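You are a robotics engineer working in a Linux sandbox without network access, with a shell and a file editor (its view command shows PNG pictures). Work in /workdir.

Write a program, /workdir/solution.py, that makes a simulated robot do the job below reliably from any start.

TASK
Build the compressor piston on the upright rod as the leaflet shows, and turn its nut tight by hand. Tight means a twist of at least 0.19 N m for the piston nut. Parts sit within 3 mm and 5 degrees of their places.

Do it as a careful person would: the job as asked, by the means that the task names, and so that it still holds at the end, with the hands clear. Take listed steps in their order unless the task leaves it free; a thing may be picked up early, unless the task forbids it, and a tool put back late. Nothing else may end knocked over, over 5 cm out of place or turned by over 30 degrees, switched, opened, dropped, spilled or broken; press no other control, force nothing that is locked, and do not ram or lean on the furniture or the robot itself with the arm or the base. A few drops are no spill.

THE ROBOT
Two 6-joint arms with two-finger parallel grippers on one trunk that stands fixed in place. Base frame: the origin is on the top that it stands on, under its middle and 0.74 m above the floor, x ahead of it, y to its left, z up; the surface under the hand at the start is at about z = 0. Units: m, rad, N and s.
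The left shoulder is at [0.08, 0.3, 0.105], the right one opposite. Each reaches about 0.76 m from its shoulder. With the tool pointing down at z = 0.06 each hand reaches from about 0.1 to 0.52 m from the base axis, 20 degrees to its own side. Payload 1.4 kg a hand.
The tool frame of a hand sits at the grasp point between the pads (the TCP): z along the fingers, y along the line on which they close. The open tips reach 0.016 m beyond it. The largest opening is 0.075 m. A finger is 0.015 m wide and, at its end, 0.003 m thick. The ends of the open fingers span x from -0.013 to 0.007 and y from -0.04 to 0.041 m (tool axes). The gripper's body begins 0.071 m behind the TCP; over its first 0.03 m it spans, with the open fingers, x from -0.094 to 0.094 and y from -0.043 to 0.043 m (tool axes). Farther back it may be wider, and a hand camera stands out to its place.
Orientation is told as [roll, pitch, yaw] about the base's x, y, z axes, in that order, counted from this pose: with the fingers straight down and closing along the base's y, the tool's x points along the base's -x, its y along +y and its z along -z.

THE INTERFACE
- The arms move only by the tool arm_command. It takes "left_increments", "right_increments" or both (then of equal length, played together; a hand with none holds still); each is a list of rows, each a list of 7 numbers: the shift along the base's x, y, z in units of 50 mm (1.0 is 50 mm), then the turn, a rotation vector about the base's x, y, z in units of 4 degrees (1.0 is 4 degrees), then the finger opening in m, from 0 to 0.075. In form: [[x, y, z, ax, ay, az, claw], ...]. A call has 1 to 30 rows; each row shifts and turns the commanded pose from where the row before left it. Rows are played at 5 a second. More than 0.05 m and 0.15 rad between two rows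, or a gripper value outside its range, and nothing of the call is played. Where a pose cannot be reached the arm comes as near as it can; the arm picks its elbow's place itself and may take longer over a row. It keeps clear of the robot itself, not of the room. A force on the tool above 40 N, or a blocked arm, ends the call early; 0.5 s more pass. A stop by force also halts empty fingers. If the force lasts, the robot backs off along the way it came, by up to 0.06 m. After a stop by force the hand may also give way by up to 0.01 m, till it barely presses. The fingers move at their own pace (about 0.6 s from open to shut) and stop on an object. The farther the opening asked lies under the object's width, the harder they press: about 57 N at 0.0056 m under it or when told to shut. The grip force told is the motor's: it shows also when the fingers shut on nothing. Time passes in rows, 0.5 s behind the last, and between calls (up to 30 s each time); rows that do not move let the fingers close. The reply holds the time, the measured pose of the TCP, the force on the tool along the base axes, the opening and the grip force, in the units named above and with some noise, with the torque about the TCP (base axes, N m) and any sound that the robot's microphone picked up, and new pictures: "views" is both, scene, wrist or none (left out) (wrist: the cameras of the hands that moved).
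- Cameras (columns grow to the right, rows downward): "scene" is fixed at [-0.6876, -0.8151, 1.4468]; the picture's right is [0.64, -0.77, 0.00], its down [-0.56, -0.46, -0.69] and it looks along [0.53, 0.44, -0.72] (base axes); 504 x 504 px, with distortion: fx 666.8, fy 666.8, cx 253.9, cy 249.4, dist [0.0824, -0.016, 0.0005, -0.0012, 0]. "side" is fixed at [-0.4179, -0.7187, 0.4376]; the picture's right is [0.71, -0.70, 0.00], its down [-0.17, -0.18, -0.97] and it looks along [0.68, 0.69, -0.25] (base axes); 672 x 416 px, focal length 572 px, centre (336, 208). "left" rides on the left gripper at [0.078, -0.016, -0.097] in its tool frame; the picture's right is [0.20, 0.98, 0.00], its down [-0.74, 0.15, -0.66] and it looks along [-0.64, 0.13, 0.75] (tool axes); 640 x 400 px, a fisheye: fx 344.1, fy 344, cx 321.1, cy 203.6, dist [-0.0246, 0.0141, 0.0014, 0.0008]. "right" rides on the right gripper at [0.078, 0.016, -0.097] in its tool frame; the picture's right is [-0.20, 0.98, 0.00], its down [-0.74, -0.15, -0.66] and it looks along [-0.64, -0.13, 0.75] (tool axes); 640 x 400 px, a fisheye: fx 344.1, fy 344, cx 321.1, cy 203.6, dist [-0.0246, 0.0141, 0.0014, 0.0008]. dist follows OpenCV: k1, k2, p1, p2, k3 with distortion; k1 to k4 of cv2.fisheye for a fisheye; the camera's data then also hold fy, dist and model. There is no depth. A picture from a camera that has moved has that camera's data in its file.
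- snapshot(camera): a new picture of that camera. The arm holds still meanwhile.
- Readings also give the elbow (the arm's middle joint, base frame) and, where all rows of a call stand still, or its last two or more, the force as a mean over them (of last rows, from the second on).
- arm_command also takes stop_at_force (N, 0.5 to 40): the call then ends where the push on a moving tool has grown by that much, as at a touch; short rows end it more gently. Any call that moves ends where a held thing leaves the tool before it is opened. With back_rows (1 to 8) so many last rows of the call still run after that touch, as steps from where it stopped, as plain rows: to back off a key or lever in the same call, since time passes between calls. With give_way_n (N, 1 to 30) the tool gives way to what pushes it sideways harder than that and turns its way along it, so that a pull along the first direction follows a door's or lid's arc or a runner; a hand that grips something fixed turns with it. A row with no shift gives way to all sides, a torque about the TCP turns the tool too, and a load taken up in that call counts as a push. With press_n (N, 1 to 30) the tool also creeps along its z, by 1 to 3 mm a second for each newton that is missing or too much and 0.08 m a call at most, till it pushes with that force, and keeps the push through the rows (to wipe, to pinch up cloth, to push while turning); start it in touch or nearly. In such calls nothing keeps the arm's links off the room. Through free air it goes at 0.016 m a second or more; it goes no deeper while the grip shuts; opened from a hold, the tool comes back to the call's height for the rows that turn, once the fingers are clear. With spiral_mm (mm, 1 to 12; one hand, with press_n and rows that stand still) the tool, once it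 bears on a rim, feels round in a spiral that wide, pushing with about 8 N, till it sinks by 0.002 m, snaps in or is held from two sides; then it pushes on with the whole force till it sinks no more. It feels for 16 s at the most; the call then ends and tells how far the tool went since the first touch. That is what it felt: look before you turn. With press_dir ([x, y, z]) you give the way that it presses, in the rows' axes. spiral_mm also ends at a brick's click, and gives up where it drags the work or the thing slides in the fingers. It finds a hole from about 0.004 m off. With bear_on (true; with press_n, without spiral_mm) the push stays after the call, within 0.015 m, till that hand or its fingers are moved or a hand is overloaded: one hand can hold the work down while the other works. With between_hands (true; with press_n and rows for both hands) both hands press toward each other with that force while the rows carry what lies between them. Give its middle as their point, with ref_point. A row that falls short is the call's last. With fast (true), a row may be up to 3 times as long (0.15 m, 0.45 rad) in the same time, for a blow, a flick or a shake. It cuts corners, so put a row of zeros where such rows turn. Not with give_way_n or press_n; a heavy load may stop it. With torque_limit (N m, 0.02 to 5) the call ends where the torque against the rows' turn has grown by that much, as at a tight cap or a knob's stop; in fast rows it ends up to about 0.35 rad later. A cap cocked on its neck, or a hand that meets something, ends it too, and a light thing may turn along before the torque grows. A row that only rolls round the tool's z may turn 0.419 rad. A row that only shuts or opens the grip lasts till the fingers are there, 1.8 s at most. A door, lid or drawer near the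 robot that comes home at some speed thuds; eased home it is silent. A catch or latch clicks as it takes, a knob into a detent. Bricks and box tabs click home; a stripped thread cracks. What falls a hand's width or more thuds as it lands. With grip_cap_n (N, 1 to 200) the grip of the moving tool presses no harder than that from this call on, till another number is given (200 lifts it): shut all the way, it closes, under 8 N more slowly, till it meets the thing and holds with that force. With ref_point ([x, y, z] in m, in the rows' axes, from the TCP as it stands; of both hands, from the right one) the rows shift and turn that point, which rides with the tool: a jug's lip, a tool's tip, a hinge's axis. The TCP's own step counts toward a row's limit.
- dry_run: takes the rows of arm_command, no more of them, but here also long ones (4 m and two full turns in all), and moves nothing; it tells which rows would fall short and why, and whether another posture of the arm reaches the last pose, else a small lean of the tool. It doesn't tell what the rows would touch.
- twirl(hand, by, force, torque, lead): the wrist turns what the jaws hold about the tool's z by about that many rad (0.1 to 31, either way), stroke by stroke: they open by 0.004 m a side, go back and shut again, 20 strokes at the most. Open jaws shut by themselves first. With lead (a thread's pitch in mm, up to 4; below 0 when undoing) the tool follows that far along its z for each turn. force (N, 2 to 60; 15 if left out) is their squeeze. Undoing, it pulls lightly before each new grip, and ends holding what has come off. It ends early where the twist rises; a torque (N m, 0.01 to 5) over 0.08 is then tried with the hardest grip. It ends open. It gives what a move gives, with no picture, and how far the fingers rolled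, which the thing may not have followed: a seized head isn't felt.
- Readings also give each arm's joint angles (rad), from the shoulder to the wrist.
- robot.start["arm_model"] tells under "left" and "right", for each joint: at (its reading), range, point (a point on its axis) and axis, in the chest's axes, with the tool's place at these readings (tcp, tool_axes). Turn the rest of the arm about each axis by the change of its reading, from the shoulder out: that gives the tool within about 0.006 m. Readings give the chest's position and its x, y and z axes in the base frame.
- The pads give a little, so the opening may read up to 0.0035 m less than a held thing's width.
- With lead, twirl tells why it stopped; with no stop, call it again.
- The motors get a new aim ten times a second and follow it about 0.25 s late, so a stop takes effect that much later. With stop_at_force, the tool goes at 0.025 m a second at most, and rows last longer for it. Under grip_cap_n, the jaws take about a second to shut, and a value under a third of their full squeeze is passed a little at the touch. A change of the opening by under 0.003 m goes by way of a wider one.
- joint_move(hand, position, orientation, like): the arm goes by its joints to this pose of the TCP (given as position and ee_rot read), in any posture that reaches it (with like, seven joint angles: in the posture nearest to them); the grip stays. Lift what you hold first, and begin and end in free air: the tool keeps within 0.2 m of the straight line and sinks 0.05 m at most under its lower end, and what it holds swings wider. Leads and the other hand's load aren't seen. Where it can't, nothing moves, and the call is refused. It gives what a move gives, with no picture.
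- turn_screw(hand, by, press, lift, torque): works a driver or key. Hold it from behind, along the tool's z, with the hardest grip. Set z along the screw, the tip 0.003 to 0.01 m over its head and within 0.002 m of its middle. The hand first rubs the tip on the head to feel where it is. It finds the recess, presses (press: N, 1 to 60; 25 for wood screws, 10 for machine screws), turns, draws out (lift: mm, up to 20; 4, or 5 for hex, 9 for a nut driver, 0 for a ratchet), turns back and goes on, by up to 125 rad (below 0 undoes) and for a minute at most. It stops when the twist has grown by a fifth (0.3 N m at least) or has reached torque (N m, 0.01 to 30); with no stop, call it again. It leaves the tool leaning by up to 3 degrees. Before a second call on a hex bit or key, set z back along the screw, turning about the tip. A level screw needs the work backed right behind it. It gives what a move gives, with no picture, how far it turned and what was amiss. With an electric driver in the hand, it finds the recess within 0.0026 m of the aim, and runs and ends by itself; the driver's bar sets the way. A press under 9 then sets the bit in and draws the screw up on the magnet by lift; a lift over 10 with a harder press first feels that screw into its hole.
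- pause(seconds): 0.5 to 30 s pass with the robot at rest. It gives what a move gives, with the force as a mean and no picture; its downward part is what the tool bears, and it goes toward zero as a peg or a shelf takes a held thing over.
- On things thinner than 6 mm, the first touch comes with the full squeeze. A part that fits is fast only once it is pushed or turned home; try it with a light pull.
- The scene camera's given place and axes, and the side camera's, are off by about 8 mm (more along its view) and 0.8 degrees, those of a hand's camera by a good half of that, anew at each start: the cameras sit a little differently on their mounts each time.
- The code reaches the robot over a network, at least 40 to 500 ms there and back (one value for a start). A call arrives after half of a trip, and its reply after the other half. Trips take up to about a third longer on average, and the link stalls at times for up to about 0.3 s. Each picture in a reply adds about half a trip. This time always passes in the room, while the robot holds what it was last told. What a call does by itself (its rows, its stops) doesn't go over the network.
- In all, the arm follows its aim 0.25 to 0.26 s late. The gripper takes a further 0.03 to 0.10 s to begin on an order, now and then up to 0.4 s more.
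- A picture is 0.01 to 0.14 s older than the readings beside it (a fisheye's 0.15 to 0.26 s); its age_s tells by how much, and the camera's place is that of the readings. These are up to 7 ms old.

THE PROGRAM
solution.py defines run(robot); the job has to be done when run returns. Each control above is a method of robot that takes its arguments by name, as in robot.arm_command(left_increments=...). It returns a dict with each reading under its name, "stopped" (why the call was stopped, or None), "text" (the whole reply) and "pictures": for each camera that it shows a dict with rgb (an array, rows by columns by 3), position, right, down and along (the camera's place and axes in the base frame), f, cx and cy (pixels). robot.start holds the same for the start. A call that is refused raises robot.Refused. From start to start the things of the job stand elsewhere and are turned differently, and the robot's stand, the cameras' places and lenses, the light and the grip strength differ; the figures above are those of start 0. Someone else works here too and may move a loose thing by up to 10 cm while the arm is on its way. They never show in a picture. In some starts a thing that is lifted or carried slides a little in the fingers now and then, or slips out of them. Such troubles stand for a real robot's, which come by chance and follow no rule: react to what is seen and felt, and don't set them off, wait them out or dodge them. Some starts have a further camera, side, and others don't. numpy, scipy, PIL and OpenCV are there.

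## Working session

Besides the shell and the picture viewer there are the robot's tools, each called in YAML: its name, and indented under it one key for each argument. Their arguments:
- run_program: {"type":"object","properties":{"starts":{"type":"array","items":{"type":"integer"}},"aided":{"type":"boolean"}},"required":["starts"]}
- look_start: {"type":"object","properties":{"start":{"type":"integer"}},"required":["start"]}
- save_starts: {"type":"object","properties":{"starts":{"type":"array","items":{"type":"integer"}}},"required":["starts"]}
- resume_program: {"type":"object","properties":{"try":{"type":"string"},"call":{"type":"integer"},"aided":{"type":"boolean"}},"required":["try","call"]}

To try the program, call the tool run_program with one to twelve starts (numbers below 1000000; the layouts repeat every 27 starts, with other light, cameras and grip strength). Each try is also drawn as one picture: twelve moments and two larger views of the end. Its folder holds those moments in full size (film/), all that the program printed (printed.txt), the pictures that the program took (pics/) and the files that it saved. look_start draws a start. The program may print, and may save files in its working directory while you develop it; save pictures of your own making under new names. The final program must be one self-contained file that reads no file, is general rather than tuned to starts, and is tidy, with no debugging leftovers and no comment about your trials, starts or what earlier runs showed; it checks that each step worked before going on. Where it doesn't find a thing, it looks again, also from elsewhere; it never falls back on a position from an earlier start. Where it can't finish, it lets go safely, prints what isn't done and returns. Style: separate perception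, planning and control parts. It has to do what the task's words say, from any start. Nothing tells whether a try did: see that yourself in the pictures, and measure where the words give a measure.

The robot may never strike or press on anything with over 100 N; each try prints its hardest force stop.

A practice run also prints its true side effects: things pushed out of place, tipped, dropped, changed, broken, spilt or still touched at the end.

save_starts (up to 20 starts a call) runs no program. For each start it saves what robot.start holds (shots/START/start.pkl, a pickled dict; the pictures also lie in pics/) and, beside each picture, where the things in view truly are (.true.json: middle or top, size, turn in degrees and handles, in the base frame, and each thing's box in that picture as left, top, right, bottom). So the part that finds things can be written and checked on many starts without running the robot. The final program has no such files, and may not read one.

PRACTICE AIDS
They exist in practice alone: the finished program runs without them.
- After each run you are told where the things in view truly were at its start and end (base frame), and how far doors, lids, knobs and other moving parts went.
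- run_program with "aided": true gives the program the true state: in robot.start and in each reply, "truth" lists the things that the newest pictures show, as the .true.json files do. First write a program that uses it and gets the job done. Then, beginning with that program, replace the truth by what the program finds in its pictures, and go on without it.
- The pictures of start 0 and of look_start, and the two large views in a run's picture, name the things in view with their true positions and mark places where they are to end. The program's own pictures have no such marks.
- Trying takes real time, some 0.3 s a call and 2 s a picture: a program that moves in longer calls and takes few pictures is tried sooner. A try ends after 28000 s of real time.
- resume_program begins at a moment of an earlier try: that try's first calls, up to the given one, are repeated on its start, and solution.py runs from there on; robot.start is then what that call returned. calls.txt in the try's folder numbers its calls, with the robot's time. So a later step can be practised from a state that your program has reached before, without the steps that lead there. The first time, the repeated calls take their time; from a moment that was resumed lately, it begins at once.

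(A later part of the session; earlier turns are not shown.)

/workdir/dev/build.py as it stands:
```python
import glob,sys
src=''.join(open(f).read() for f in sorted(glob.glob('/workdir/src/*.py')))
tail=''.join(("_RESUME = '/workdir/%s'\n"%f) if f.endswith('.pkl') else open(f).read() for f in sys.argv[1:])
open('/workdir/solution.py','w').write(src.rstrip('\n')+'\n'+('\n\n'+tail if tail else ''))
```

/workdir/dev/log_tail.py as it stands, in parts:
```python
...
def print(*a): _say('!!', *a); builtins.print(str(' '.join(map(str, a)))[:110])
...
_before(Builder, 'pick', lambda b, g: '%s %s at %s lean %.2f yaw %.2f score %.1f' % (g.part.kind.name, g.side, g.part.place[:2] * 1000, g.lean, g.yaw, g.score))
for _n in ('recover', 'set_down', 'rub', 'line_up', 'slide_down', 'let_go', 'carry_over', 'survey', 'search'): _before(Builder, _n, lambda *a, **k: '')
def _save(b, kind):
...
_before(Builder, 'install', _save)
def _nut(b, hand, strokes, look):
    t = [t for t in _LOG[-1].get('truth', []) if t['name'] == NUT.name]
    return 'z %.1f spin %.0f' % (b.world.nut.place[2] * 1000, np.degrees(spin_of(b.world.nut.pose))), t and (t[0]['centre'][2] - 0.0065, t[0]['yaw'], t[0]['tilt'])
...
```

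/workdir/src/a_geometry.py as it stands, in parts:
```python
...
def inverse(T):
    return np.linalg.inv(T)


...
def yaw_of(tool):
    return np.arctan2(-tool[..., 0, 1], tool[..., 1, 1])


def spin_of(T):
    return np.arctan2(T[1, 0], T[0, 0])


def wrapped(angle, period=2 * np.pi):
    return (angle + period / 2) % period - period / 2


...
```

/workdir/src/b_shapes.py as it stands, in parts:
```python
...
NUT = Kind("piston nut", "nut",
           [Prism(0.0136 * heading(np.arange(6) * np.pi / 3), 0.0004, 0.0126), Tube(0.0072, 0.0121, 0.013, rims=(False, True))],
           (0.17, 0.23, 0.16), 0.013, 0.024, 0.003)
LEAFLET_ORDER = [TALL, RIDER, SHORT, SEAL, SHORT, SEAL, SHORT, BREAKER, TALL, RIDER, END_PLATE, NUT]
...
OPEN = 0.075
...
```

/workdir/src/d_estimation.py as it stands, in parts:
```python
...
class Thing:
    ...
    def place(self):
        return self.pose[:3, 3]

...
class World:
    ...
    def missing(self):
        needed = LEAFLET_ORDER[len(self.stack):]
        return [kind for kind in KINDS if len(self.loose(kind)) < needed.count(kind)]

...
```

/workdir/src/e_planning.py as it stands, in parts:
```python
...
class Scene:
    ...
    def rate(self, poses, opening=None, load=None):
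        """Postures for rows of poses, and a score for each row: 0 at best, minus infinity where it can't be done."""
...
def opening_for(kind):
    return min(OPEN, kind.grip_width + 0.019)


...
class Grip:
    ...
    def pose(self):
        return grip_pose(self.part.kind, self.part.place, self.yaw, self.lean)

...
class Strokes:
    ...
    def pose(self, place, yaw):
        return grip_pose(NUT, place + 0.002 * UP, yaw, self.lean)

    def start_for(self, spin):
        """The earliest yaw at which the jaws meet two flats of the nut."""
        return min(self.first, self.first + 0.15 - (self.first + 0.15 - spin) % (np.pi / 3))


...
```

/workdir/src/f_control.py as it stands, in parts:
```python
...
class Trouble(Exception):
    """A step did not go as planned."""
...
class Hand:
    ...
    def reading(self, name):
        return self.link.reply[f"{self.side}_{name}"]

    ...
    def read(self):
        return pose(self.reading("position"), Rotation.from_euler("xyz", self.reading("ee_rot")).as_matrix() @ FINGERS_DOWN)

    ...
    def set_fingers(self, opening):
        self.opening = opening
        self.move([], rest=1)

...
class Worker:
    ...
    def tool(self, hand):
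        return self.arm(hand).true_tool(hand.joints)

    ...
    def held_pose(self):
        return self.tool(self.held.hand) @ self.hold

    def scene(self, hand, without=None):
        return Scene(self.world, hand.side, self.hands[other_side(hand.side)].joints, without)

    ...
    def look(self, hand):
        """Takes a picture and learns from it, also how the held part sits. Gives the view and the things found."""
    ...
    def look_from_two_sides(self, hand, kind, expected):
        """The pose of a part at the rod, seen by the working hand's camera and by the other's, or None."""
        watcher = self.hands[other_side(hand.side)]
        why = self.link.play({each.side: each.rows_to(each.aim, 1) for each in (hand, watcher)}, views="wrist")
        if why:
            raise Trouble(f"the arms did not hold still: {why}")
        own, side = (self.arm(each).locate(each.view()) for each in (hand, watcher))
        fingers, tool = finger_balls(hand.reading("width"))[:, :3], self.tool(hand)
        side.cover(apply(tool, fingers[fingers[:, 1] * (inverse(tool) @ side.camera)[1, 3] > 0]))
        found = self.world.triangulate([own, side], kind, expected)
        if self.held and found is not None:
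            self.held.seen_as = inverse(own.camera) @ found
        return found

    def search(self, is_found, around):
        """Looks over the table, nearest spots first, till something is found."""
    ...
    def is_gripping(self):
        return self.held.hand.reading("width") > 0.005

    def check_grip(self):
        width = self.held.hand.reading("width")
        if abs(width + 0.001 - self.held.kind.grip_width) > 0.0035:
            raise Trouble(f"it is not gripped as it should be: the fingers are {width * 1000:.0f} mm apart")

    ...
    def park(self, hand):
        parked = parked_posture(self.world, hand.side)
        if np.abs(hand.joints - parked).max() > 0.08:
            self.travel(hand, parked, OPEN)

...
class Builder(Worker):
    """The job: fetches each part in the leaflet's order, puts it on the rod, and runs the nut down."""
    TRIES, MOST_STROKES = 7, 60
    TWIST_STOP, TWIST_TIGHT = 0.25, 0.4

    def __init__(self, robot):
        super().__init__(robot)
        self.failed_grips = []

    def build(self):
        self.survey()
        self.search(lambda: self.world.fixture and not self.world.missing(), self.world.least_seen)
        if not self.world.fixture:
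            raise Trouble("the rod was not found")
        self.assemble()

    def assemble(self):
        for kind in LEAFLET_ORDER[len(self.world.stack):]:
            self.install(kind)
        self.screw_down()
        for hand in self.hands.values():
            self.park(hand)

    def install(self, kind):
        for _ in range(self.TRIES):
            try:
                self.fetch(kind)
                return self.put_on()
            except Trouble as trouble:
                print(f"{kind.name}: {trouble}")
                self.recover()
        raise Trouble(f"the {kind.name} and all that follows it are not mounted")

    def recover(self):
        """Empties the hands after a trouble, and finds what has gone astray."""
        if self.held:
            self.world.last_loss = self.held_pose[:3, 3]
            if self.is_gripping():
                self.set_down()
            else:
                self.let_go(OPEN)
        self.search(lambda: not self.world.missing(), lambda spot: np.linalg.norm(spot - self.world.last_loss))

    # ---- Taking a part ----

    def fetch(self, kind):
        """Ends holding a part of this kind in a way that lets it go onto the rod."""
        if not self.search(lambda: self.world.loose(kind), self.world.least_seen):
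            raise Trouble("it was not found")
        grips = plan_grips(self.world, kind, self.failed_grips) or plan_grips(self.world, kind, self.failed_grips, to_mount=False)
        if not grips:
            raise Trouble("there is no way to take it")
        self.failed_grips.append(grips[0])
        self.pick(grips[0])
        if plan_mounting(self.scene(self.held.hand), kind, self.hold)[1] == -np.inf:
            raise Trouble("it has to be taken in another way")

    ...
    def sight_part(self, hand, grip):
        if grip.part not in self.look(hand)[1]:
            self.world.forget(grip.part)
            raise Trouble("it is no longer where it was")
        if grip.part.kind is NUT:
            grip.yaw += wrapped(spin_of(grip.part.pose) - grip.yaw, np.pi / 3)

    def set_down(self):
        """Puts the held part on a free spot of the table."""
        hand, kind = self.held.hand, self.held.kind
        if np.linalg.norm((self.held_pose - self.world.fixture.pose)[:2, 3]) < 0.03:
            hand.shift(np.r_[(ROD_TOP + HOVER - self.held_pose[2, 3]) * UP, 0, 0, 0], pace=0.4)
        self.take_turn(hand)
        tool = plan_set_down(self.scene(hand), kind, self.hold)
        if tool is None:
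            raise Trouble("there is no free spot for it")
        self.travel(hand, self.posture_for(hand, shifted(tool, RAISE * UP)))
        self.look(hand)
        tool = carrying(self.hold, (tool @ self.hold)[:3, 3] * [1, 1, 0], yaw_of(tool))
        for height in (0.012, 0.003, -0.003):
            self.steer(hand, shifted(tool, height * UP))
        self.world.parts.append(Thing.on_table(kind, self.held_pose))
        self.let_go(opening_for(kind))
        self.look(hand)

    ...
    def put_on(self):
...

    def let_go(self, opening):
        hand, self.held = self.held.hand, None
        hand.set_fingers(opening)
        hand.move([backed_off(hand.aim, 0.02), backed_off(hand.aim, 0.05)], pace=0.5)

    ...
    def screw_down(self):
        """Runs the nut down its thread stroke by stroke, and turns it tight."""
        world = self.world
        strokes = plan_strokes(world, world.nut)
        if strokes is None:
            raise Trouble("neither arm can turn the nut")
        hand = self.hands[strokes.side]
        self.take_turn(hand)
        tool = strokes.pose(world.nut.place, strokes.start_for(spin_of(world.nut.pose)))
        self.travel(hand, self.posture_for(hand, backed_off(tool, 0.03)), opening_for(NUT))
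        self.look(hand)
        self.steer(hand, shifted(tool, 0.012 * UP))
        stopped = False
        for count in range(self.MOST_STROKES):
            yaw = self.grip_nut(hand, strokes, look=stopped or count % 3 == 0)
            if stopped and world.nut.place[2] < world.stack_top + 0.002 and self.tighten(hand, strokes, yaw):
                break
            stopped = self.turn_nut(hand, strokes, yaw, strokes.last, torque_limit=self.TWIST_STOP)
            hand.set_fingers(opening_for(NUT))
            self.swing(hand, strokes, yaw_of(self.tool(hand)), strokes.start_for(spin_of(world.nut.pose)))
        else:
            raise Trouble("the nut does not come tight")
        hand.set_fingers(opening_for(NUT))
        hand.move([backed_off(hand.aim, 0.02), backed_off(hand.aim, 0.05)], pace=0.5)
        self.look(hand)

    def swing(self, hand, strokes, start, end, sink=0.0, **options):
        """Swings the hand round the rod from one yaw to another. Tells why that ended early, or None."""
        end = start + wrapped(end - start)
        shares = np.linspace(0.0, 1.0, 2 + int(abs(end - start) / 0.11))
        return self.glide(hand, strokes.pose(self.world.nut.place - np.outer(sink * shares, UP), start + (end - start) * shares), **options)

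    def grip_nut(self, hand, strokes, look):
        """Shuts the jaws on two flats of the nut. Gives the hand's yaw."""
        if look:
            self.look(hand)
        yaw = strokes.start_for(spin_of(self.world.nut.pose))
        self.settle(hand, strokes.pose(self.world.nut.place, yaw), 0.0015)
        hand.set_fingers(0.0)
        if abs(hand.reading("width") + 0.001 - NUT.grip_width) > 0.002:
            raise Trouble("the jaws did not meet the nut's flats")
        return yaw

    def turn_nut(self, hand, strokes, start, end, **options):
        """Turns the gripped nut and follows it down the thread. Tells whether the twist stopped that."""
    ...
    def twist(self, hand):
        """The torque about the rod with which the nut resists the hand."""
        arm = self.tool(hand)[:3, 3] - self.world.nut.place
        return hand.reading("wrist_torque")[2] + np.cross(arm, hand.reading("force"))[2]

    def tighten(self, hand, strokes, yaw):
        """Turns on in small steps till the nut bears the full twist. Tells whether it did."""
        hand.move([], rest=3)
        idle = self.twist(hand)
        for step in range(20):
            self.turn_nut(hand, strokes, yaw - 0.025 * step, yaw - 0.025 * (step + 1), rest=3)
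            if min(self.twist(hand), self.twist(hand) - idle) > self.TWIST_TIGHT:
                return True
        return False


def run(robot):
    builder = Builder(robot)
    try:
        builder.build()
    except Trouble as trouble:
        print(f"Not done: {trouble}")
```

View /workdir/dev/t.png

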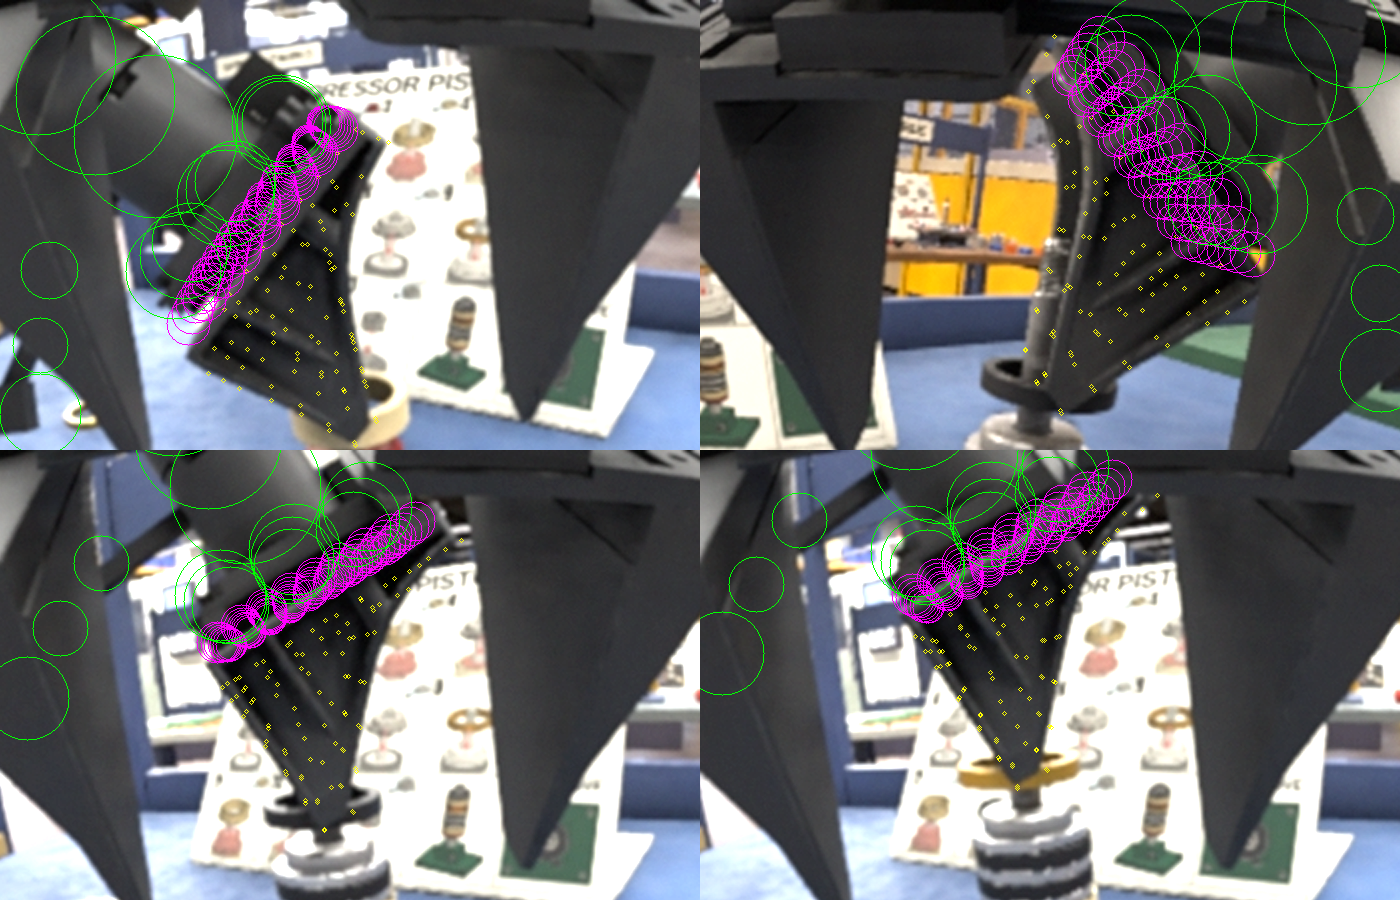

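```bash
cd /workdir && export OMP_NUM_THREADS=1; python - <<'E'
p='src/f_control.py'; s=open(p).read()
a=s.index('    def assemble(self):'); b=s.index('    # ---- Taking a part ----')
s=s[:a]+'''    def assemble(self):
        for kind in LEAFLET_ORDER[len(self.world.stack):]:
            self.install(kind)

    def install(self, kind):
        """Mounts the next part, with new tries after a trouble."""
        for _ in range(self.TRIES):
            try:
                if not self.world.has_mounted(kind):
                    self.fetch(kind)
                    self.put_on()
                return self.screw_down() if kind is NUT else None
            except Trouble as trouble:
                print(f"{kind.name}: {trouble}")
            try:
                self.empty_hands()
                self.find_strays()
            except Trouble as trouble:
                print(f"{kind.name}: {trouble}")
        raise Trouble(f"the {kind.name} could not be mounted")

    def empty_hands(self):
        if self.held:
            self.world.last_loss = self.held_pose[:3, 3]
            if self.is_gripping():
                self.set_down()
            self.held = None
        for hand in self.hands.values():
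            if hand.opening == 0.0:
                self.let_go(hand, OPEN)

    def find_strays(self):
        self.search(lambda: not self.world.missing(), lambda spot: np.linalg.norm(spot - self.world.last_loss))

    def withdraw(self):
        """Lets go safely and takes both hands clear of the work."""
        for step in (self.empty_hands, *[lambda hand=hand: self.park(hand) for hand in self.hands.values()]):
            try:
                step()
            except Trouble as trouble:
                print(trouble)

'''+s[b:]
s=s.replace('''        """Ends holding a part of this kind in a way that lets it go onto the rod."""
''','''        """Ends holding a part of this kind in a way that lets it go onto the rod."""
        if self.held:
            return self.check_grip()
''')
s=s.replace('''            grip.yaw += wrapped(spin_of(grip.part.pose) - grip.yaw, np.pi / 3)
''','''            grip.yaw += wrapped(spin_of(grip.part.pose) - grip.yaw, np.pi / 3)
        if self.scene(hand, grip.part).rate(grip.pose[None, None], opening_for(grip.part.kind))[1][0] == -np.inf:
            raise Trouble("there is no room for the fingers after all")
''')
s=s.replace("        self.let_go(opening_for(kind))\n","        self.let_go(hand, opening_for(kind))\n").replace("        self.let_go(OPEN)\n","        self.let_go(hand, OPEN)\n")
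s=s.replace('''    def let_go(self, opening):
        hand, self.held = self.held.hand, None
''','''    def let_go(self, hand, opening):
        self.held = None
''')
a=s.index('        stopped = False\n'); b=s.index('    def swing(')
s=s[:a]+'''        limit, stopped = self.TWIST_STOP, False
        for count in range(self.MOST_STROKES):
            if stopped or count % 3 == 0:
                self.look(hand)
            yaw = self.grip_nut(hand, strokes)
            if stopped and world.nut.place[2] < world.stack_top + 0.0012:
                if self.tighten(hand, strokes, yaw):
                    break
            else:
                limit = min(limit + 0.1 * stopped, 2 * self.TWIST_STOP)
                stopped = self.turn_nut(hand, strokes, yaw, strokes.last, torque_limit=limit)
            hand.set_fingers(opening_for(NUT))
            self.swing(hand, strokes, yaw_of(self.tool(hand)), strokes.start_for(spin_of(world.nut.pose)))
        else:
            raise Trouble("it does not come tight")
        self.let_go(hand, opening_for(NUT))

'''+s[b:]
s=s.replace('''    def grip_nut(self, hand, strokes, look):
        """Shuts the jaws on two flats of the nut. Gives the hand's yaw."""
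        if look:
            self.look(hand)
''','''    def grip_nut(self, hand, strokes):
        """Shuts the jaws on two flats of the nut. Gives the hand's yaw."""
''')
s=s.replace("/ 0.11))","/ 0.12))")
a=s.index('        idle = self.twist(hand)'); b=s.index('def run(robot)')
s=s[:a]+'''        idle, twists = max(0.0, self.twist(hand)), [0.0, 0.0]
        while yaw > strokes.last and min(twists[-2:]) < self.TWIST_TIGHT:
            step = 0.012 + max(0.0, self.TWIST_TIGHT - twists[-1]) / 7
            self.turn_nut(hand, strokes, yaw, yaw - step, rest=3)
            yaw, twists = yaw - step, twists + [self.twist(hand) - idle]
            if hand.reading("width") > NUT.grip_width + 0.0005:
                return max(twists) > 0.75 * self.TWIST_TIGHT
        return min(twists[-2:]) >= self.TWIST_TIGHT


def run(robot):
    builder = Builder(robot)
    try:
        builder.build()
    except Trouble as trouble:
        print(f"Not done: {trouble}")
    builder.withdraw()
'''
s=s.replace("TWIST_STOP, TWIST_TIGHT = 0.25, 0.4","TWIST_STOP, TWIST_TIGHT = 0.3, 0.36")
s=s.replace("fingers[fingers[:, 1] * (inverse(tool) @ side.camera)[1, 3] > 0]","fingers[(fingers[:, 1] * (inverse(tool) @ side.camera)[1, 3] > 0) & (fingers[:, 2] > -0.045)]")
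s=s.replace('''            try:
                if not self.world.has_mounted(kind):''','''            try:
                if kind is not NUT or not self.world.nut:''')
open(p,'w').write(s)
p='dev/log_tail.py'; s=open(p).read()
s=s.replace("'recover', ","'empty_hands', 'find_strays', 'tighten', ").replace("def _nut(b, hand, strokes, look):","def _nut(b, hand, strokes):")
open(p,'w').write(s)
E
python dev/build.py dev/log_tail.py && python -c "import solution"; sed -n '/def screw_down/,$p' src/f_control.py
```

```text
    def screw_down(self):
        """Runs the nut down its thread stroke by stroke, and turns it tight."""
        world = self.world
        strokes = plan_strokes(world, world.nut)
        if strokes is None:
            raise Trouble("neither arm can turn the nut")
        hand = self.hands[strokes.side]
        self.take_turn(hand)
        tool = strokes.pose(world.nut.place, strokes.start_for(spin_of(world.nut.pose)))
        self.travel(hand, self.posture_for(hand, backed_off(tool, 0.03)), opening_for(NUT))
        self.look(hand)
        self.steer(hand, shifted(tool, 0.012 * UP))
        limit, stopped = self.TWIST_STOP, False
        for count in range(self.MOST_STROKES):
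            if stopped or count % 3 == 0:
                self.look(hand)
            yaw = self.grip_nut(hand, strokes)
            if stopped and world.nut.place[2] < world.stack_top + 0.0012:
                if self.tighten(hand, strokes, yaw):
                    break
            else:
                limit = min(limit + 0.1 * stopped, 2 * self.TWIST_STOP)
                stopped = self.turn_nut(hand, strokes, yaw, strokes.last, torque_limit=limit)
            hand.set_fingers(opening_for(NUT))
            self.swing(hand, strokes, yaw_of(self.tool(hand)), strokes.start_for(spin_of(world.nut.pose)))
        else:
            raise Trouble("it does not come tight")
        self.let_go(hand, opening_for(NUT))

    def swing(self, hand, strokes, start, end, sink=0.0, **options):
        """Swings the hand round the rod from one yaw to another. Tells why that ended early, or None."""
        end = start + wrapped(end - start)
        shares = np.linspace(0.0, 1.0, 2 + int(abs(end - start) / 0.12))
        return self.glide(hand, strokes.pose(self.world.nut.place - np.outer(sink * shares, UP), start + (end - start) * shares), **options)

    def grip_nut(self, hand, strokes):
        """Shuts the jaws on two flats of the nut. Gives the hand's yaw."""
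        yaw = strokes.start_for(spin_of(self.world.nut.pose))
        self.settle(hand, strokes.pose(self.world.nut.place, yaw), 0.0015)
        hand.set_fingers(0.0)
        if abs(hand.reading("width") + 0.001 - NUT.grip_width) > 0.002:
            raise Trouble("the jaws did not meet the nut's flats")
        return yaw

    def turn_nut(self, hand, strokes, start, end, **options):
        """Turns the gripped nut and follows it down the thread. Tells whether the twist stopped that."""
        world = self.world
        why = self.swing(hand, strokes, start, end, PITCH * (start - end) / (2 * np.pi), **options)
        yaw = start + wrapped(yaw_of(self.tool(hand)) - start)
        world.move_nut(max(world.stack_top, world.nut.place[2] - PITCH * (start - yaw) / (2 * np.pi)), yaw)
        if why and "torque" not in why:
            raise Trouble(f"the stroke ended early: {why}")
        return bool(why)

    def twist(self, hand):
        """The torque about the rod with which the nut resists the hand."""
        arm = self.tool(hand)[:3, 3] - self.world.nut.place
        return hand.reading("wrist_torque")[2] + np.cross(arm, hand.reading("force"))[2]

    def tighten(self, hand, strokes, yaw):
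        """Turns on in small steps till the nut bears the full twist. Tells whether it did."""
        hand.move([], rest=3)
        idle, twists = max(0.0, self.twist(hand)), [0.0, 0.0]
        while yaw > strokes.last and min(twists[-2:]) < self.TWIST_TIGHT:
            step = 0.012 + max(0.0, self.TWIST_TIGHT - twists[-1]) / 7
            self.turn_nut(hand, strokes, yaw, yaw - step, rest=3)
            yaw, twists = yaw - step, twists + [self.twist(hand) - idle]
            if hand.reading("width") > NUT.grip_width + 0.0005:
                return max(twists) > 0.75 * self.TWIST_TIGHT
        return min(twists[-2:]) >= self.TWIST_TIGHT


def run(robot):
    builder = Builder(robot)
    try:
        builder.build()
    except Trouble as trouble:
        print(f"Not done: {trouble}")
    builder.withdraw()
```

run_program:
  starts: [1,3,4,5,8,11]
  aided: true

```text
start 1: the program ran to its end; ended at 641 s after 338 calls; force stops 0; side effects: none; picture: runs/015_start1/film.png
truly, at the start (base frame, m): tall carrier middle [0.22, 0.092, 0.01], turned -87.0 degrees; rider band middle [0.136, -0.169, 0.007], turned 171.0 degrees; short carrier middle [0.451, -0.148, 0.007], turned 5.0 degrees; sealing ring middle [0.313, 0.093, 0.004], turned -170.0 degrees; short carrier middle [0.458, 0.023, 0.007], turned 53.0 degrees; sealing ring middle [0.299, -0.345, 0.004], turned -31.0 degrees; short carrier middle [0.175, 0.012, 0.007], turned -147.0 degrees; breaker ring middle [0.469, 0.133, 0.004], turned 28.0 degrees; tall carrier middle [0.267, -0.201, 0.01], turned 0.0 degrees; rider band middle [0.405, 0.307, 0.007], turned -11.0 degrees; end plate middle [0.144, 0.27, 0.005], turned 178.0 degrees; piston nut middle [0.409, -0.259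, 0.007], turned -177.0 degrees; leaflet middle [0.623, -0.031, 0.133], turned -90.0 degrees
truly, at the end (base frame, m): tall carrier middle [0.285, -0.05, 0.136], turned -107.0 degrees; rider band middle [0.285, -0.051, 0.139], turned -165.0 degrees; short carrier middle [0.285, -0.05, 0.093], turned 43.0 degrees; sealing ring middle [0.285, -0.051, 0.095], turned 172.0 degrees; short carrier middle [0.285, -0.05, 0.106], turned 12.0 degrees; sealing ring middle [0.285, -0.05, 0.109], turned 25.0 degrees; short carrier middle [0.285, -0.05, 0.12], turned -163.0 degrees; breaker ring middle [0.285, -0.051, 0.122], turned -19.0 degrees; tall carrier middle [0.285, -0.05, 0.076], turned 11.0 degrees; rider band middle [0.285, -0.051, 0.079], turned -71.0 degrees; end plate middle [0.144, 0.27, 0.005], turned 178.0 degrees; piston nut middle [0.409, -0.259, 0.007], turned -177.0 degrees
short carrier: the left arm's move ended early: stopped in row 7 (left hand): the held thing left the tool; th
short carrier: it is no longer where it was
short carrier: the right arm's move ended early: stopped in row 1 (right hand): the held thing left the tool; 
sealing ring: the right arm's move ended early: stopped in row 12 (right hand): the held thing left the tool; 
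end plate: there is no way to take it
end plate: there is no way to take it
end plate: there is no way to take it
end plate: there is no way to take it
end plate: there is no way to take it
end plate: there is no way to take it
end plate: there is no way to take it
Not done: the end plate could not be mounted
built 10 sim 641 real 841 cpu 200 calls 339

start 3: the program ran to its end; ended at 877 s after 454 calls; force stops 0; side effects: none; picture: runs/015_start3/film.png
truly, at the start (base frame, m): tall carrier middle [0.418, 0.278, 0.01], turned -89.0 degrees; rider band middle [0.522, -0.074, 0.007], turned 97.0 degrees; short carrier middle [0.224, 0.062, 0.007], turned -53.0 degrees; sealing ring middle [0.289, -0.129, 0.004], turned -100.0 degrees; short carrier middle [0.499, 0.216, 0.007], turned 46.0 degrees; sealing ring middle [0.167, 0.145, 0.004], turned 5.0 degrees; short carrier middle [0.426, -0.055, 0.007], turned 156.0 degrees; breaker ring middle [0.455, 0.024, 0.004], turned -84.0 degrees; tall carrier middle [0.495, 0.122, 0.01], turned 18.0 degrees; rider band middle [0.373, -0.234, 0.007], turned -131.0 degrees; end plate middle [0.309, 0.306, 0.005], turned 174.0 degrees; piston nut middle [0.474, -0.142, 0.007], turned 5.0 degrees; leaflet middle [0.672, 0.004, 0.133], turned -91.0 degrees
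truly, at the end (base frame, m): tall carrier middle [0.335, 0.0, 0.136], turned -136.0 degrees; rider band middle [0.336, 0.0, 0.139], turned 138.0 degrees; short carrier middle [0.335, 0.0, 0.106], turned -49.0 degrees; sealing ring middle [0.335, -0.001, 0.095], turned -87.0 degrees; short carrier middle [0.335, 0.0, 0.093], turned 7.0 degrees; sealing ring middle [0.336, 0.0, 0.109], turned -26.0 degrees; short carrier middle [0.335, 0.0, 0.119], turned 166.0 degrees; breaker ring middle [0.335, -0.001, 0.122], turned -99.0 degrees; tall carrier middle [0.335, 0.0, 0.076], turned -9.0 degrees; rider band middle [0.336, 0.0, 0.079], turned -96.0 degrees; end plate middle [0.335, 0.0, 0.151], turned 121.0 degrees; piston nut middle [0.335, 0.0, 0.162], turned -43.0 degrees
piston nut: it is no longer where it was
built 11 sim 876 real 1047 cpu 205 calls 455

start 4: the program ran to its end; ended at 985 s after 473 calls; force stops 0; side effects: none; picture: runs/015_start4/film.png
truly, at the start (base frame, m): tall carrier middle [0.248, 0.015, 0.01], turned 95.0 degrees; rider band middle [0.477, 0.07, 0.007], turned -151.0 degrees; short carrier middle [0.161, -0.005, 0.007], turned 91.0 degrees; sealing ring middle [0.207, 0.182, 0.004], turned 66.0 degrees; short carrier middle [0.455, 0.206, 0.007], turned 169.0 degrees; sealing ring middle [0.182, -0.084, 0.004], turned 167.0 degrees; short carrier middle [0.337, -0.129, 0.007], turned -81.0 degrees; breaker ring middle [0.464, -0.043, 0.004], turned -117.0 degrees; tall carrier middle [0.347, 0.231, 0.01], turned -147.0 degrees; rider band middle [0.432, 0.333, 0.007], turned 114.0 degrees; end plate middle [0.538, 0.385, 0.005], turned 59.0 degrees; piston nut middle [0.401, -0.251, 0.007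], turned 136.0 degrees; leaflet middle [0.661, -0.024, 0.133], turned -87.0 degrees
truly, at the end (base frame, m): tall carrier middle [0.335, 0.05, 0.136], turned 117.0 degrees; rider band middle [0.335, 0.049, 0.139], turned -171.0 degrees; short carrier middle [0.335, 0.05, 0.106], turned 119.0 degrees; sealing ring middle [0.336, 0.051, 0.109], turned 41.0 degrees; short carrier middle [0.335, 0.05, 0.093], turned 135.0 degrees; sealing ring middle [0.335, 0.049, 0.095], turned -165.0 degrees; short carrier middle [0.335, 0.05, 0.119], turned -71.0 degrees; breaker ring middle [0.335, 0.049, 0.122], turned -101.0 degrees; tall carrier middle [0.335, 0.05, 0.076], turned -178.0 degrees; rider band middle [0.336, 0.05, 0.079], turned 63.0 degrees; end plate middle [0.335, 0.05, 0.151], turned -2.0 degrees; piston nut middle [0.335, 0.05, 0.162], turned 140.0 degrees
built 11 sim 985 real 1131 cpu 203 calls 474

start 5: the program ran to its end; ended at 1077 s after 486 calls; force stops 0; side effects: none; picture: runs/015_start5/film.png
truly, at the start (base frame, m): tall carrier middle [0.254, -0.103, 0.01], turned -39.0 degrees; rider band middle [0.137, -0.105, 0.007], turned -26.0 degrees; short carrier middle [0.437, 0.111, 0.007], turned -125.0 degrees; sealing ring middle [0.22, 0.092, 0.004], turned 165.0 degrees; short carrier middle [0.489, -0.133, 0.007], turned -164.0 degrees; sealing ring middle [0.244, -0.329, 0.004], turned -135.0 degrees; short carrier middle [0.377, -0.146, 0.007], turned 43.0 degrees; breaker ring middle [0.096, 0.007, 0.004], turned -31.0 degrees; tall carrier middle [0.408, -0.347, 0.01], turned 72.0 degrees; rider band middle [0.483, -0.01, 0.007], turned 175.0 degrees; end plate middle [0.304, 0.202, 0.005],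 turned -106.0 degrees; piston nut middle [0.453, -0.254, 0.007], turned -118.0 degrees; leaflet middle [0.671, 0.011, 0.133], turned -93.0 degrees
truly, at the end (base frame, m): tall carrier middle [0.335, 0.0, 0.076], turned -65.0 degrees; rider band middle [0.336, 0.0, 0.139], turned -4.0 degrees; short carrier middle [0.335, 0.0, 0.093], turned -151.0 degrees; sealing ring middle [0.336, 0.0, 0.095], turned 166.0 degrees; short carrier middle [0.335, 0.0, 0.119], turned -145.0 degrees; sealing ring middle [0.336, 0.0, 0.108], turned -71.0 degrees; short carrier middle [0.335, 0.0, 0.106], turned 44.0 degrees; breaker ring middle [0.335, -0.001, 0.122], turned 66.0 degrees; tall carrier middle [0.335, 0.0, 0.136], turned 119.0 degrees; rider band middle [0.335, 0.001, 0.079], turned 173.0 degrees; end plate middle [0.335, 0.0, 0.151], turned -142.0 degrees; piston nut middle [0.335, 0.0, 0.162], turned -120.0 degrees
tall carrier: the left arm's move ended early: stopped in row 8 (left hand): the held thing left the tool; the
sealing ring: it is no longer where it was
built 11 sim 1077 real 1267 cpu 224 calls 487

start 8: the program ran to its end; ended at 323 s after 164 calls; force stops 0; side effects: none; picture: runs/015_start8/film.png
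truly, at the start (base frame, m): tall carrier middle [0.475, 0.111, 0.01], turned -113.0 degrees; rider band middle [0.355, -0.212, 0.007], turned 77.0 degrees; short carrier middle [0.256, -0.184, 0.007], turned -150.0 degrees; sealing ring middle [0.282, 0.194, 0.004], turned -100.0 degrees; short carrier middle [0.441, 0.225, 0.007], turned -165.0 degrees; sealing ring middle [0.397, -0.316, 0.004], turned 165.0 degrees; short carrier middle [0.437, -0.216, 0.007], turned 86.0 degrees; breaker ring middle [0.218, 0.281, 0.004], turned 97.0 degrees; tall carrier middle [0.441, 0.001, 0.01], turned 149.0 degrees; rider band middle [0.243, 0.038, 0.007], turned 89.0 degrees; end plate middle [0.162, -0.007, 0.005], turned -55.0 degrees; piston nut middle [0.242, -0.049, 0.007], turned -150.0 degrees; leaflet middle [0.645, -0.02, 0.133], turned -95.0 degrees
truly, at the end (base frame, m): tall carrier middle [0.475, 0.111, 0.01], turned -113.0 degrees; rider band middle [0.335, -0.049, 0.079], turned 103.0 degrees; short carrier middle [0.335, -0.05, 0.093], turned -135.0 degrees; sealing ring middle [0.282, 0.194, 0.004], turned -100.0 degrees; short carrier middle [0.535, 0.25, 0.007], turned -160.0 degrees; sealing ring middle [0.397, -0.316, 0.004], turned 165.0 degrees; short carrier middle [0.437, -0.216, 0.007], turned 86.0 degrees; breaker ring middle [0.218, 0.281, 0.004], turned 97.0 degrees; tall carrier middle [0.335, -0.05, 0.076], turned 136.0 degrees; rider band middle [0.243, 0.038, 0.007], turned 89.0 degrees; end plate middle [0.162, -0.007, 0.005], turned -55.0 degrees; piston nut middle [0.242, -0.049, 0.007], turned -150.0 degrees
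sealing ring: it is no longer where it was
sealing ring: it is no longer where it was
sealing ring: it is no longer where it was
sealing ring: it is no longer where it was
sealing ring: it is no longer where it was
sealing ring: it is no longer where it was
sealing ring: it is no longer where it was
Not done: the sealing ring could not be mounted
built 3 sim 323 real 493 cpu 122 calls 165

start 11: the program ran to its end; ended at 943 s after 472 calls; force stops 0; side effects: none; picture: runs/015_start11/film.png
truly, at the start (base frame, m): tall carrier middle [0.398, 0.396, 0.01], turned -178.0 degrees; rider band middle [0.313, 0.023, 0.007], turned 83.0 degrees; short carrier middle [0.251, -0.123, 0.007], turned -91.0 degrees; sealing ring middle [0.177, 0.41, 0.004], turned -1.0 degrees; short carrier middle [0.444, 0.312, 0.007], turned -53.0 degrees; sealing ring middle [0.128, 0.167, 0.004], turned -119.0 degrees; short carrier middle [0.223, -0.022, 0.007], turned -17.0 degrees; breaker ring middle [0.312, 0.418, 0.004], turned 105.0 degrees; tall carrier middle [0.106, -0.081, 0.01], turned -150.0 degrees; rider band middle [0.461, 0.133, 0.007], turned 142.0 degrees; end plate middle [0.263, 0.107, 0.005], turned -27.0 degrees; piston nut middle [0.467, -0.029, 0.007], turned 51.0 degrees; leaflet middle [0.648, 0.103, 0.133], turned -89.0 degrees
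truly, at the end (base frame, m): tall carrier middle [0.335, 0.2, 0.076], turned 145.0 degrees; rider band middle [0.336, 0.2, 0.079], turned 110.0 degrees; short carrier middle [0.335, 0.2, 0.106], turned -48.0 degrees; sealing ring middle [0.336, 0.2, 0.109], turned -99.0 degrees; short carrier middle [0.335, 0.2, 0.119], turned -77.0 degrees; sealing ring middle [0.336, 0.2, 0.095], turned -150.0 degrees; short carrier middle [0.335, 0.2, 0.093], turned 25.0 degrees; breaker ring middle [0.336, 0.2, 0.122], turned 59.0 degrees; tall carrier middle [0.335, 0.2, 0.136], turned -57.0 degrees; rider band middle [0.336, 0.2, 0.139], turned 130.0 degrees; end plate middle [0.335, 0.2, 0.151], turned 28.0 degrees; piston nut middle [0.335, 0.2, 0.162], turned 68.0 degrees
sealing ring: there is no clear way for the left arm
built 11 sim 943 real 1137 cpu 209 calls 473
```

```bash
cd /workdir && export OMP_NUM_THREADS=1; grep -n -B7 -A6 "^!! seal" runs/015_start8/dev.txt | head -50 | cut -c1-200; for s in 3 5 11 1; do echo == $s; grep -B6 -A8 -E "^!! .*(no longer|no clear)" runs/015_start$s/dev.txt | cut -c1-170; done
```

```text
156-  #108 t214 r F[1 0 1] Tz0.05 w70.7 lag[ 0  1  2 -5 -6  3]  
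157-  #109 t214 r F[0 0 0] Tz0.01 w70.7 lag[ 0  0  2 -5 -6  1] pic 
158-   view found 2  shift [-0.2  0.   0.1]
159-  #110 t217 r F[0 1 1] Tz-0.04 w70.7 lag[ 0  0  3 -8 -7 -2]  
160-  #111 t218 r F[0 0 1] Tz0.00 w70.7 lag[ 0  0  2 -6  2 -3]  
161-  #112 t218 r F[0 0 0] Tz0.01 w70.7 lag[ 0  0  2 -5  0 -3] pic 
162-   view found 1  shift [-0.1 -0.  -0. ]
163:!! sealing ring: it is no longer where it was
164-EMPTY_HANDS 
165-FIND_STRAYS 
166-SEARCH 
167-  #113 t222 r F[-2  1  0] Tz0.02 w74.5 lag[-2  0  1 -4 -3  3]  
168-  #114 t222 r F[-1  0  1] Tz-0.01 w74.5 lag[-2 -1  2 -2 -3  1] pic 
169-   view found 2  shift [-0.1  0.3 -0.3] NEW sealing ring [ 388.4 -321.5]
--
187-  #125 t249 r F[1 0 1] Tz0.02 w70.9 lag[-1  0 -1 -6  4 10]  
188-  #126 t250 r F[0 0 0] Tz0.02 w70.9 lag[-1  1 -1 -6  4 10] pic 
189-   view found 2  shift [-0.   0.3 -0.2]
190-  #127 t252 r F[0 1 0] Tz-0.01 w70.9 lag[ 0 -1  2 -5 -5  4]  
191-  #128 t253 r F[ 0 -1  1] Tz0.05 w70.9 lag[ 0 -1  2 -7 -6  1]  
192-  #129 t254 r F[0 0 1] Tz0.01 w70.9 lag[ 0 -1  2 -7 -7 -1] pic 
193-   view found 1  shift [ 0.2 -0.6  0.2]
194:!! sealing ring: it is no longer where it was
195-EMPTY_HANDS 
196-FIND_STRAYS 
197-SEARCH 
198-  #130 t257 r F[-2  1  0] Tz0.05 w74.6 lag[-1  1  1 -6 -3  1]  
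199-  #131 t258 r F[0 0 0] Tz-0.01 w74.6 lag[-1  1  1 -4 -6  1] pic 
200-   view found 2  shift [-0.1  0.4 -0.4] NEW sealing ring [ 388.1 -321.6]
--
203-  #132 t262 r F[ 1 -1  1] Tz-0.01 w70.6 lag[ 0 -1 -1  0  9 -4]  
204-  #133 t263 r F[1 0 0] Tz0.01 w70.6 lag[ 0 -1 -1 -2  5 -3] pic 
205-   view found 2  shift [-0.  -0.9 -0.1]
206-  #134 t265 r F[-1  1  0] Tz-0.02 w70.6 lag[-1 -2  1 -3  0 -4]  
207-  #135 t266 r F[0 0 1] Tz-0.01 w70.6 lag[ 1 -2  2 -4 -4 -5]  
208-  #136 t267 r F[0 0 1] Tz0.05 w70.6 lag[ 1 -2  2 -4 -6 -5] pic 
209-   view found 1  shift [ 0.2 -0.5  0.3]
210:!! sealing ring: it is no longer where it was
211-EMPTY_HANDS 
212-FIND_STRAYS 
213-SEARCH 
214-  #137 t270 r F[1 1 0] Tz-0.01 w74.9 lag[-2  1  1 -7 -6  4]  
215-  #138 t271 r F[-1  0  0] Tz-0.01 w74.9 lag[-2  1  1 -5 -6  4] pic 
216-   view found 2  shift [ 0.   0.6 -0.1] NEW sealing ring [ 388.1 -321.4]
--
219-  #139 t276 r F[2 0 0] Tz0.01 w70.6 lag[ 0 -1  0 -2  3 -2]  
220-  #140 t276 r F[ 0  0 -1] Tz0.02 w70.6 lag[ 0 -1  0 -2  3 -2] pic 
221-   view found 2  shift [-0.1 -0.7 -0.5]
222-  #141 t279 r F[1 0 1] Tz-0.03 w70.6 lag[ 0 -1  1 -6 -2 -3]  
223-  #142 t280 r F[-1  1  0] Tz-0.01 w70.6 lag[ 0  0  1 -1 -2 -1]  
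== 3
SEARCH 
PICK piston nut right at [ 476.7 -137.5] lean 0.46 yaw 0.07 score -0.4
  #299 t548 l F[ 0 -1  0] Tz-0.01 w75.2 lag[ 1  1 -2  2 -5  1]  
  #300 t550 r F[-1  0  0] Tz0.01 w42.6 lag[-4 -3  3 -2  6  7]  
  #301 t551 r F[-1  0 -1] Tz0.00 w42.6 lag[-4 -3  3 -2  6  7] pic 
   view found 0  shift [ 0.  0. -0.] GONE piston nut [ 476.7 -137.5]
!! piston nut: it is no longer where it was
EMPTY_HANDS 
FIND_STRAYS 
SEARCH 
  #302 t554 r F[-2  1  0] Tz0.01 w74.6 lag[ 2  0  3  2 -6  0]  
  #303 t555 r F[-1  0 -1] Tz-0.02 w74.6 lag[ 2  0  3  2 -6  0] pic 
   view found 2 fix shift [ 0.2 -0.1  0.4] NEW piston nut [431.5 -54.7]
SEARCH 
PICK piston nut right at [431.5 -54.7] lean 0.46 yaw 1.12 score -0.4
== 5
SEARCH 
PICK sealing ring right at [ 236.8 -330.5] lean 0.46 yaw -0.77 score -0.5
  #174 t372 l F[ 0 -1 -1] Tz0.02 w74.6 lag[-1 -2 -1 -7 -4 -6]  
  #175 t376 r F[0 0 1] Tz-0.01 w71.1 lag[ 1  1  1  3  6 14]  
  #176 t377 r F[1 1 0] Tz0.05 w71.1 lag[ 1  1  1  3  6 14] pic 
   view found 1  shift [-0.6  0.7 -0.6] GONE sealing ring [ 236.8 -330.6]
!! sealing ring: it is no longer where it was
EMPTY_HANDS 
FIND_STRAYS 
SEARCH 
  #177 t381 r F[0 0 0] Tz0.01 w75.0 lag[ 2 -1 -2 -3 -4  2]  
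  #178 t382 r F[ 0  0 -1] Tz0.02 w75.0 lag[ 2 -1 -2 -4 -3  3] pic 
   view found 1  shift [ 0.2 -0.   0.5] NEW sealing ring [ 283.4 -392.5]
SEARCH 
PICK sealing ring right at [ 283.4 -392.5] lean 0.46 yaw -0.39 score -0.4
== 11
  #104 t209 r F[1 0 0] Tz-0.05 w50.3 lag[  0  -1  -5 -12   0   5]  
  #105 t210 r F[0 0 0] Tz-0.02 w50.3 lag[  0  -1  -5 -12   0   5] pic 
   aloft r sup 0.87 seen 0.81 moved [-0.8 -1.4  0.3] [1.  0.2]
   view found 3 fix shift [-0.6 -0.5 -0.2]
CARRY_OVER 
  #106 t214 r F[-2 -3 -1] Tz-0.02 w50.3 lag[-3  0  1 -3  3  4] part[ -2.7  -0.  195.1] tilt[0.2 0.2]  
!! sealing ring: there is no clear way for the left arm
EMPTY_HANDS 
SET_DOWN 
  #107 t216 r F[0 0 0] Tz0.03 w50.3 lag[-2  0  2 -1  2  4] part[ -2.1  -0.2 195.7] tilt[0.1 0.1]  
  #108 t220 r F[2 1 0] Tz0.03 w50.3 lag[-2  2  0 -6  6  7]  
  #109 t220 r F[1 0 0] Tz-0.02 w50.3 lag[-2  2  0 -6  8  7] pic 
   aloft r sup 0.89 seen 0.80 moved [-0.3 -0.7  0.2] [-0.3  0.7]
   view found 2  shift [-1.8 -0.1 -2.1]
  #110 t222 r F[0 2 1] Tz-0.02 w50.3 lag[-1  1  1 -8  0  5]  
== 1
   view found 4 fix shift [-0.2  2.5 -1.2] NEW short carrier [197.   13.5]
SEARCH 
PICK short carrier right at [ 447.2 -143.7] lean 0.78 yaw 0.38 score -0.6
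  #93 t222 r F[ 0  0 -1] Tz-0.03 w59.6 lag[-2  0  4 -5 -3 -2]  
  #94 t223 r F[0 0 1] Tz-0.03 w59.6 lag[-1  0  4 -4 -6 -1] pic 
   view found 4  shift [-2.3 -0.3 -0.6] NEW short carrier [ 475.8 -211.3] GONE short carrier [ 447.4 -143.9]
!! short carrier: it is no longer where it was
EMPTY_HANDS 
FIND_STRAYS 
SEARCH 
SEARCH 
PICK short carrier right at [ 475.8 -211.3] lean 0.78 yaw 0.21 score -0.6
  #95 t228 r F[-1  0  0] Tz0.01 w59.6 lag[-2 -2  2 -8 -1 -1]  
  #96 t228 r F[0 1 0] Tz-0.02 w59.6 lag[-1 -2  3 -7 -3  0] pic 
   view found 2  shift [-0.2  0.1 -0.2]
```

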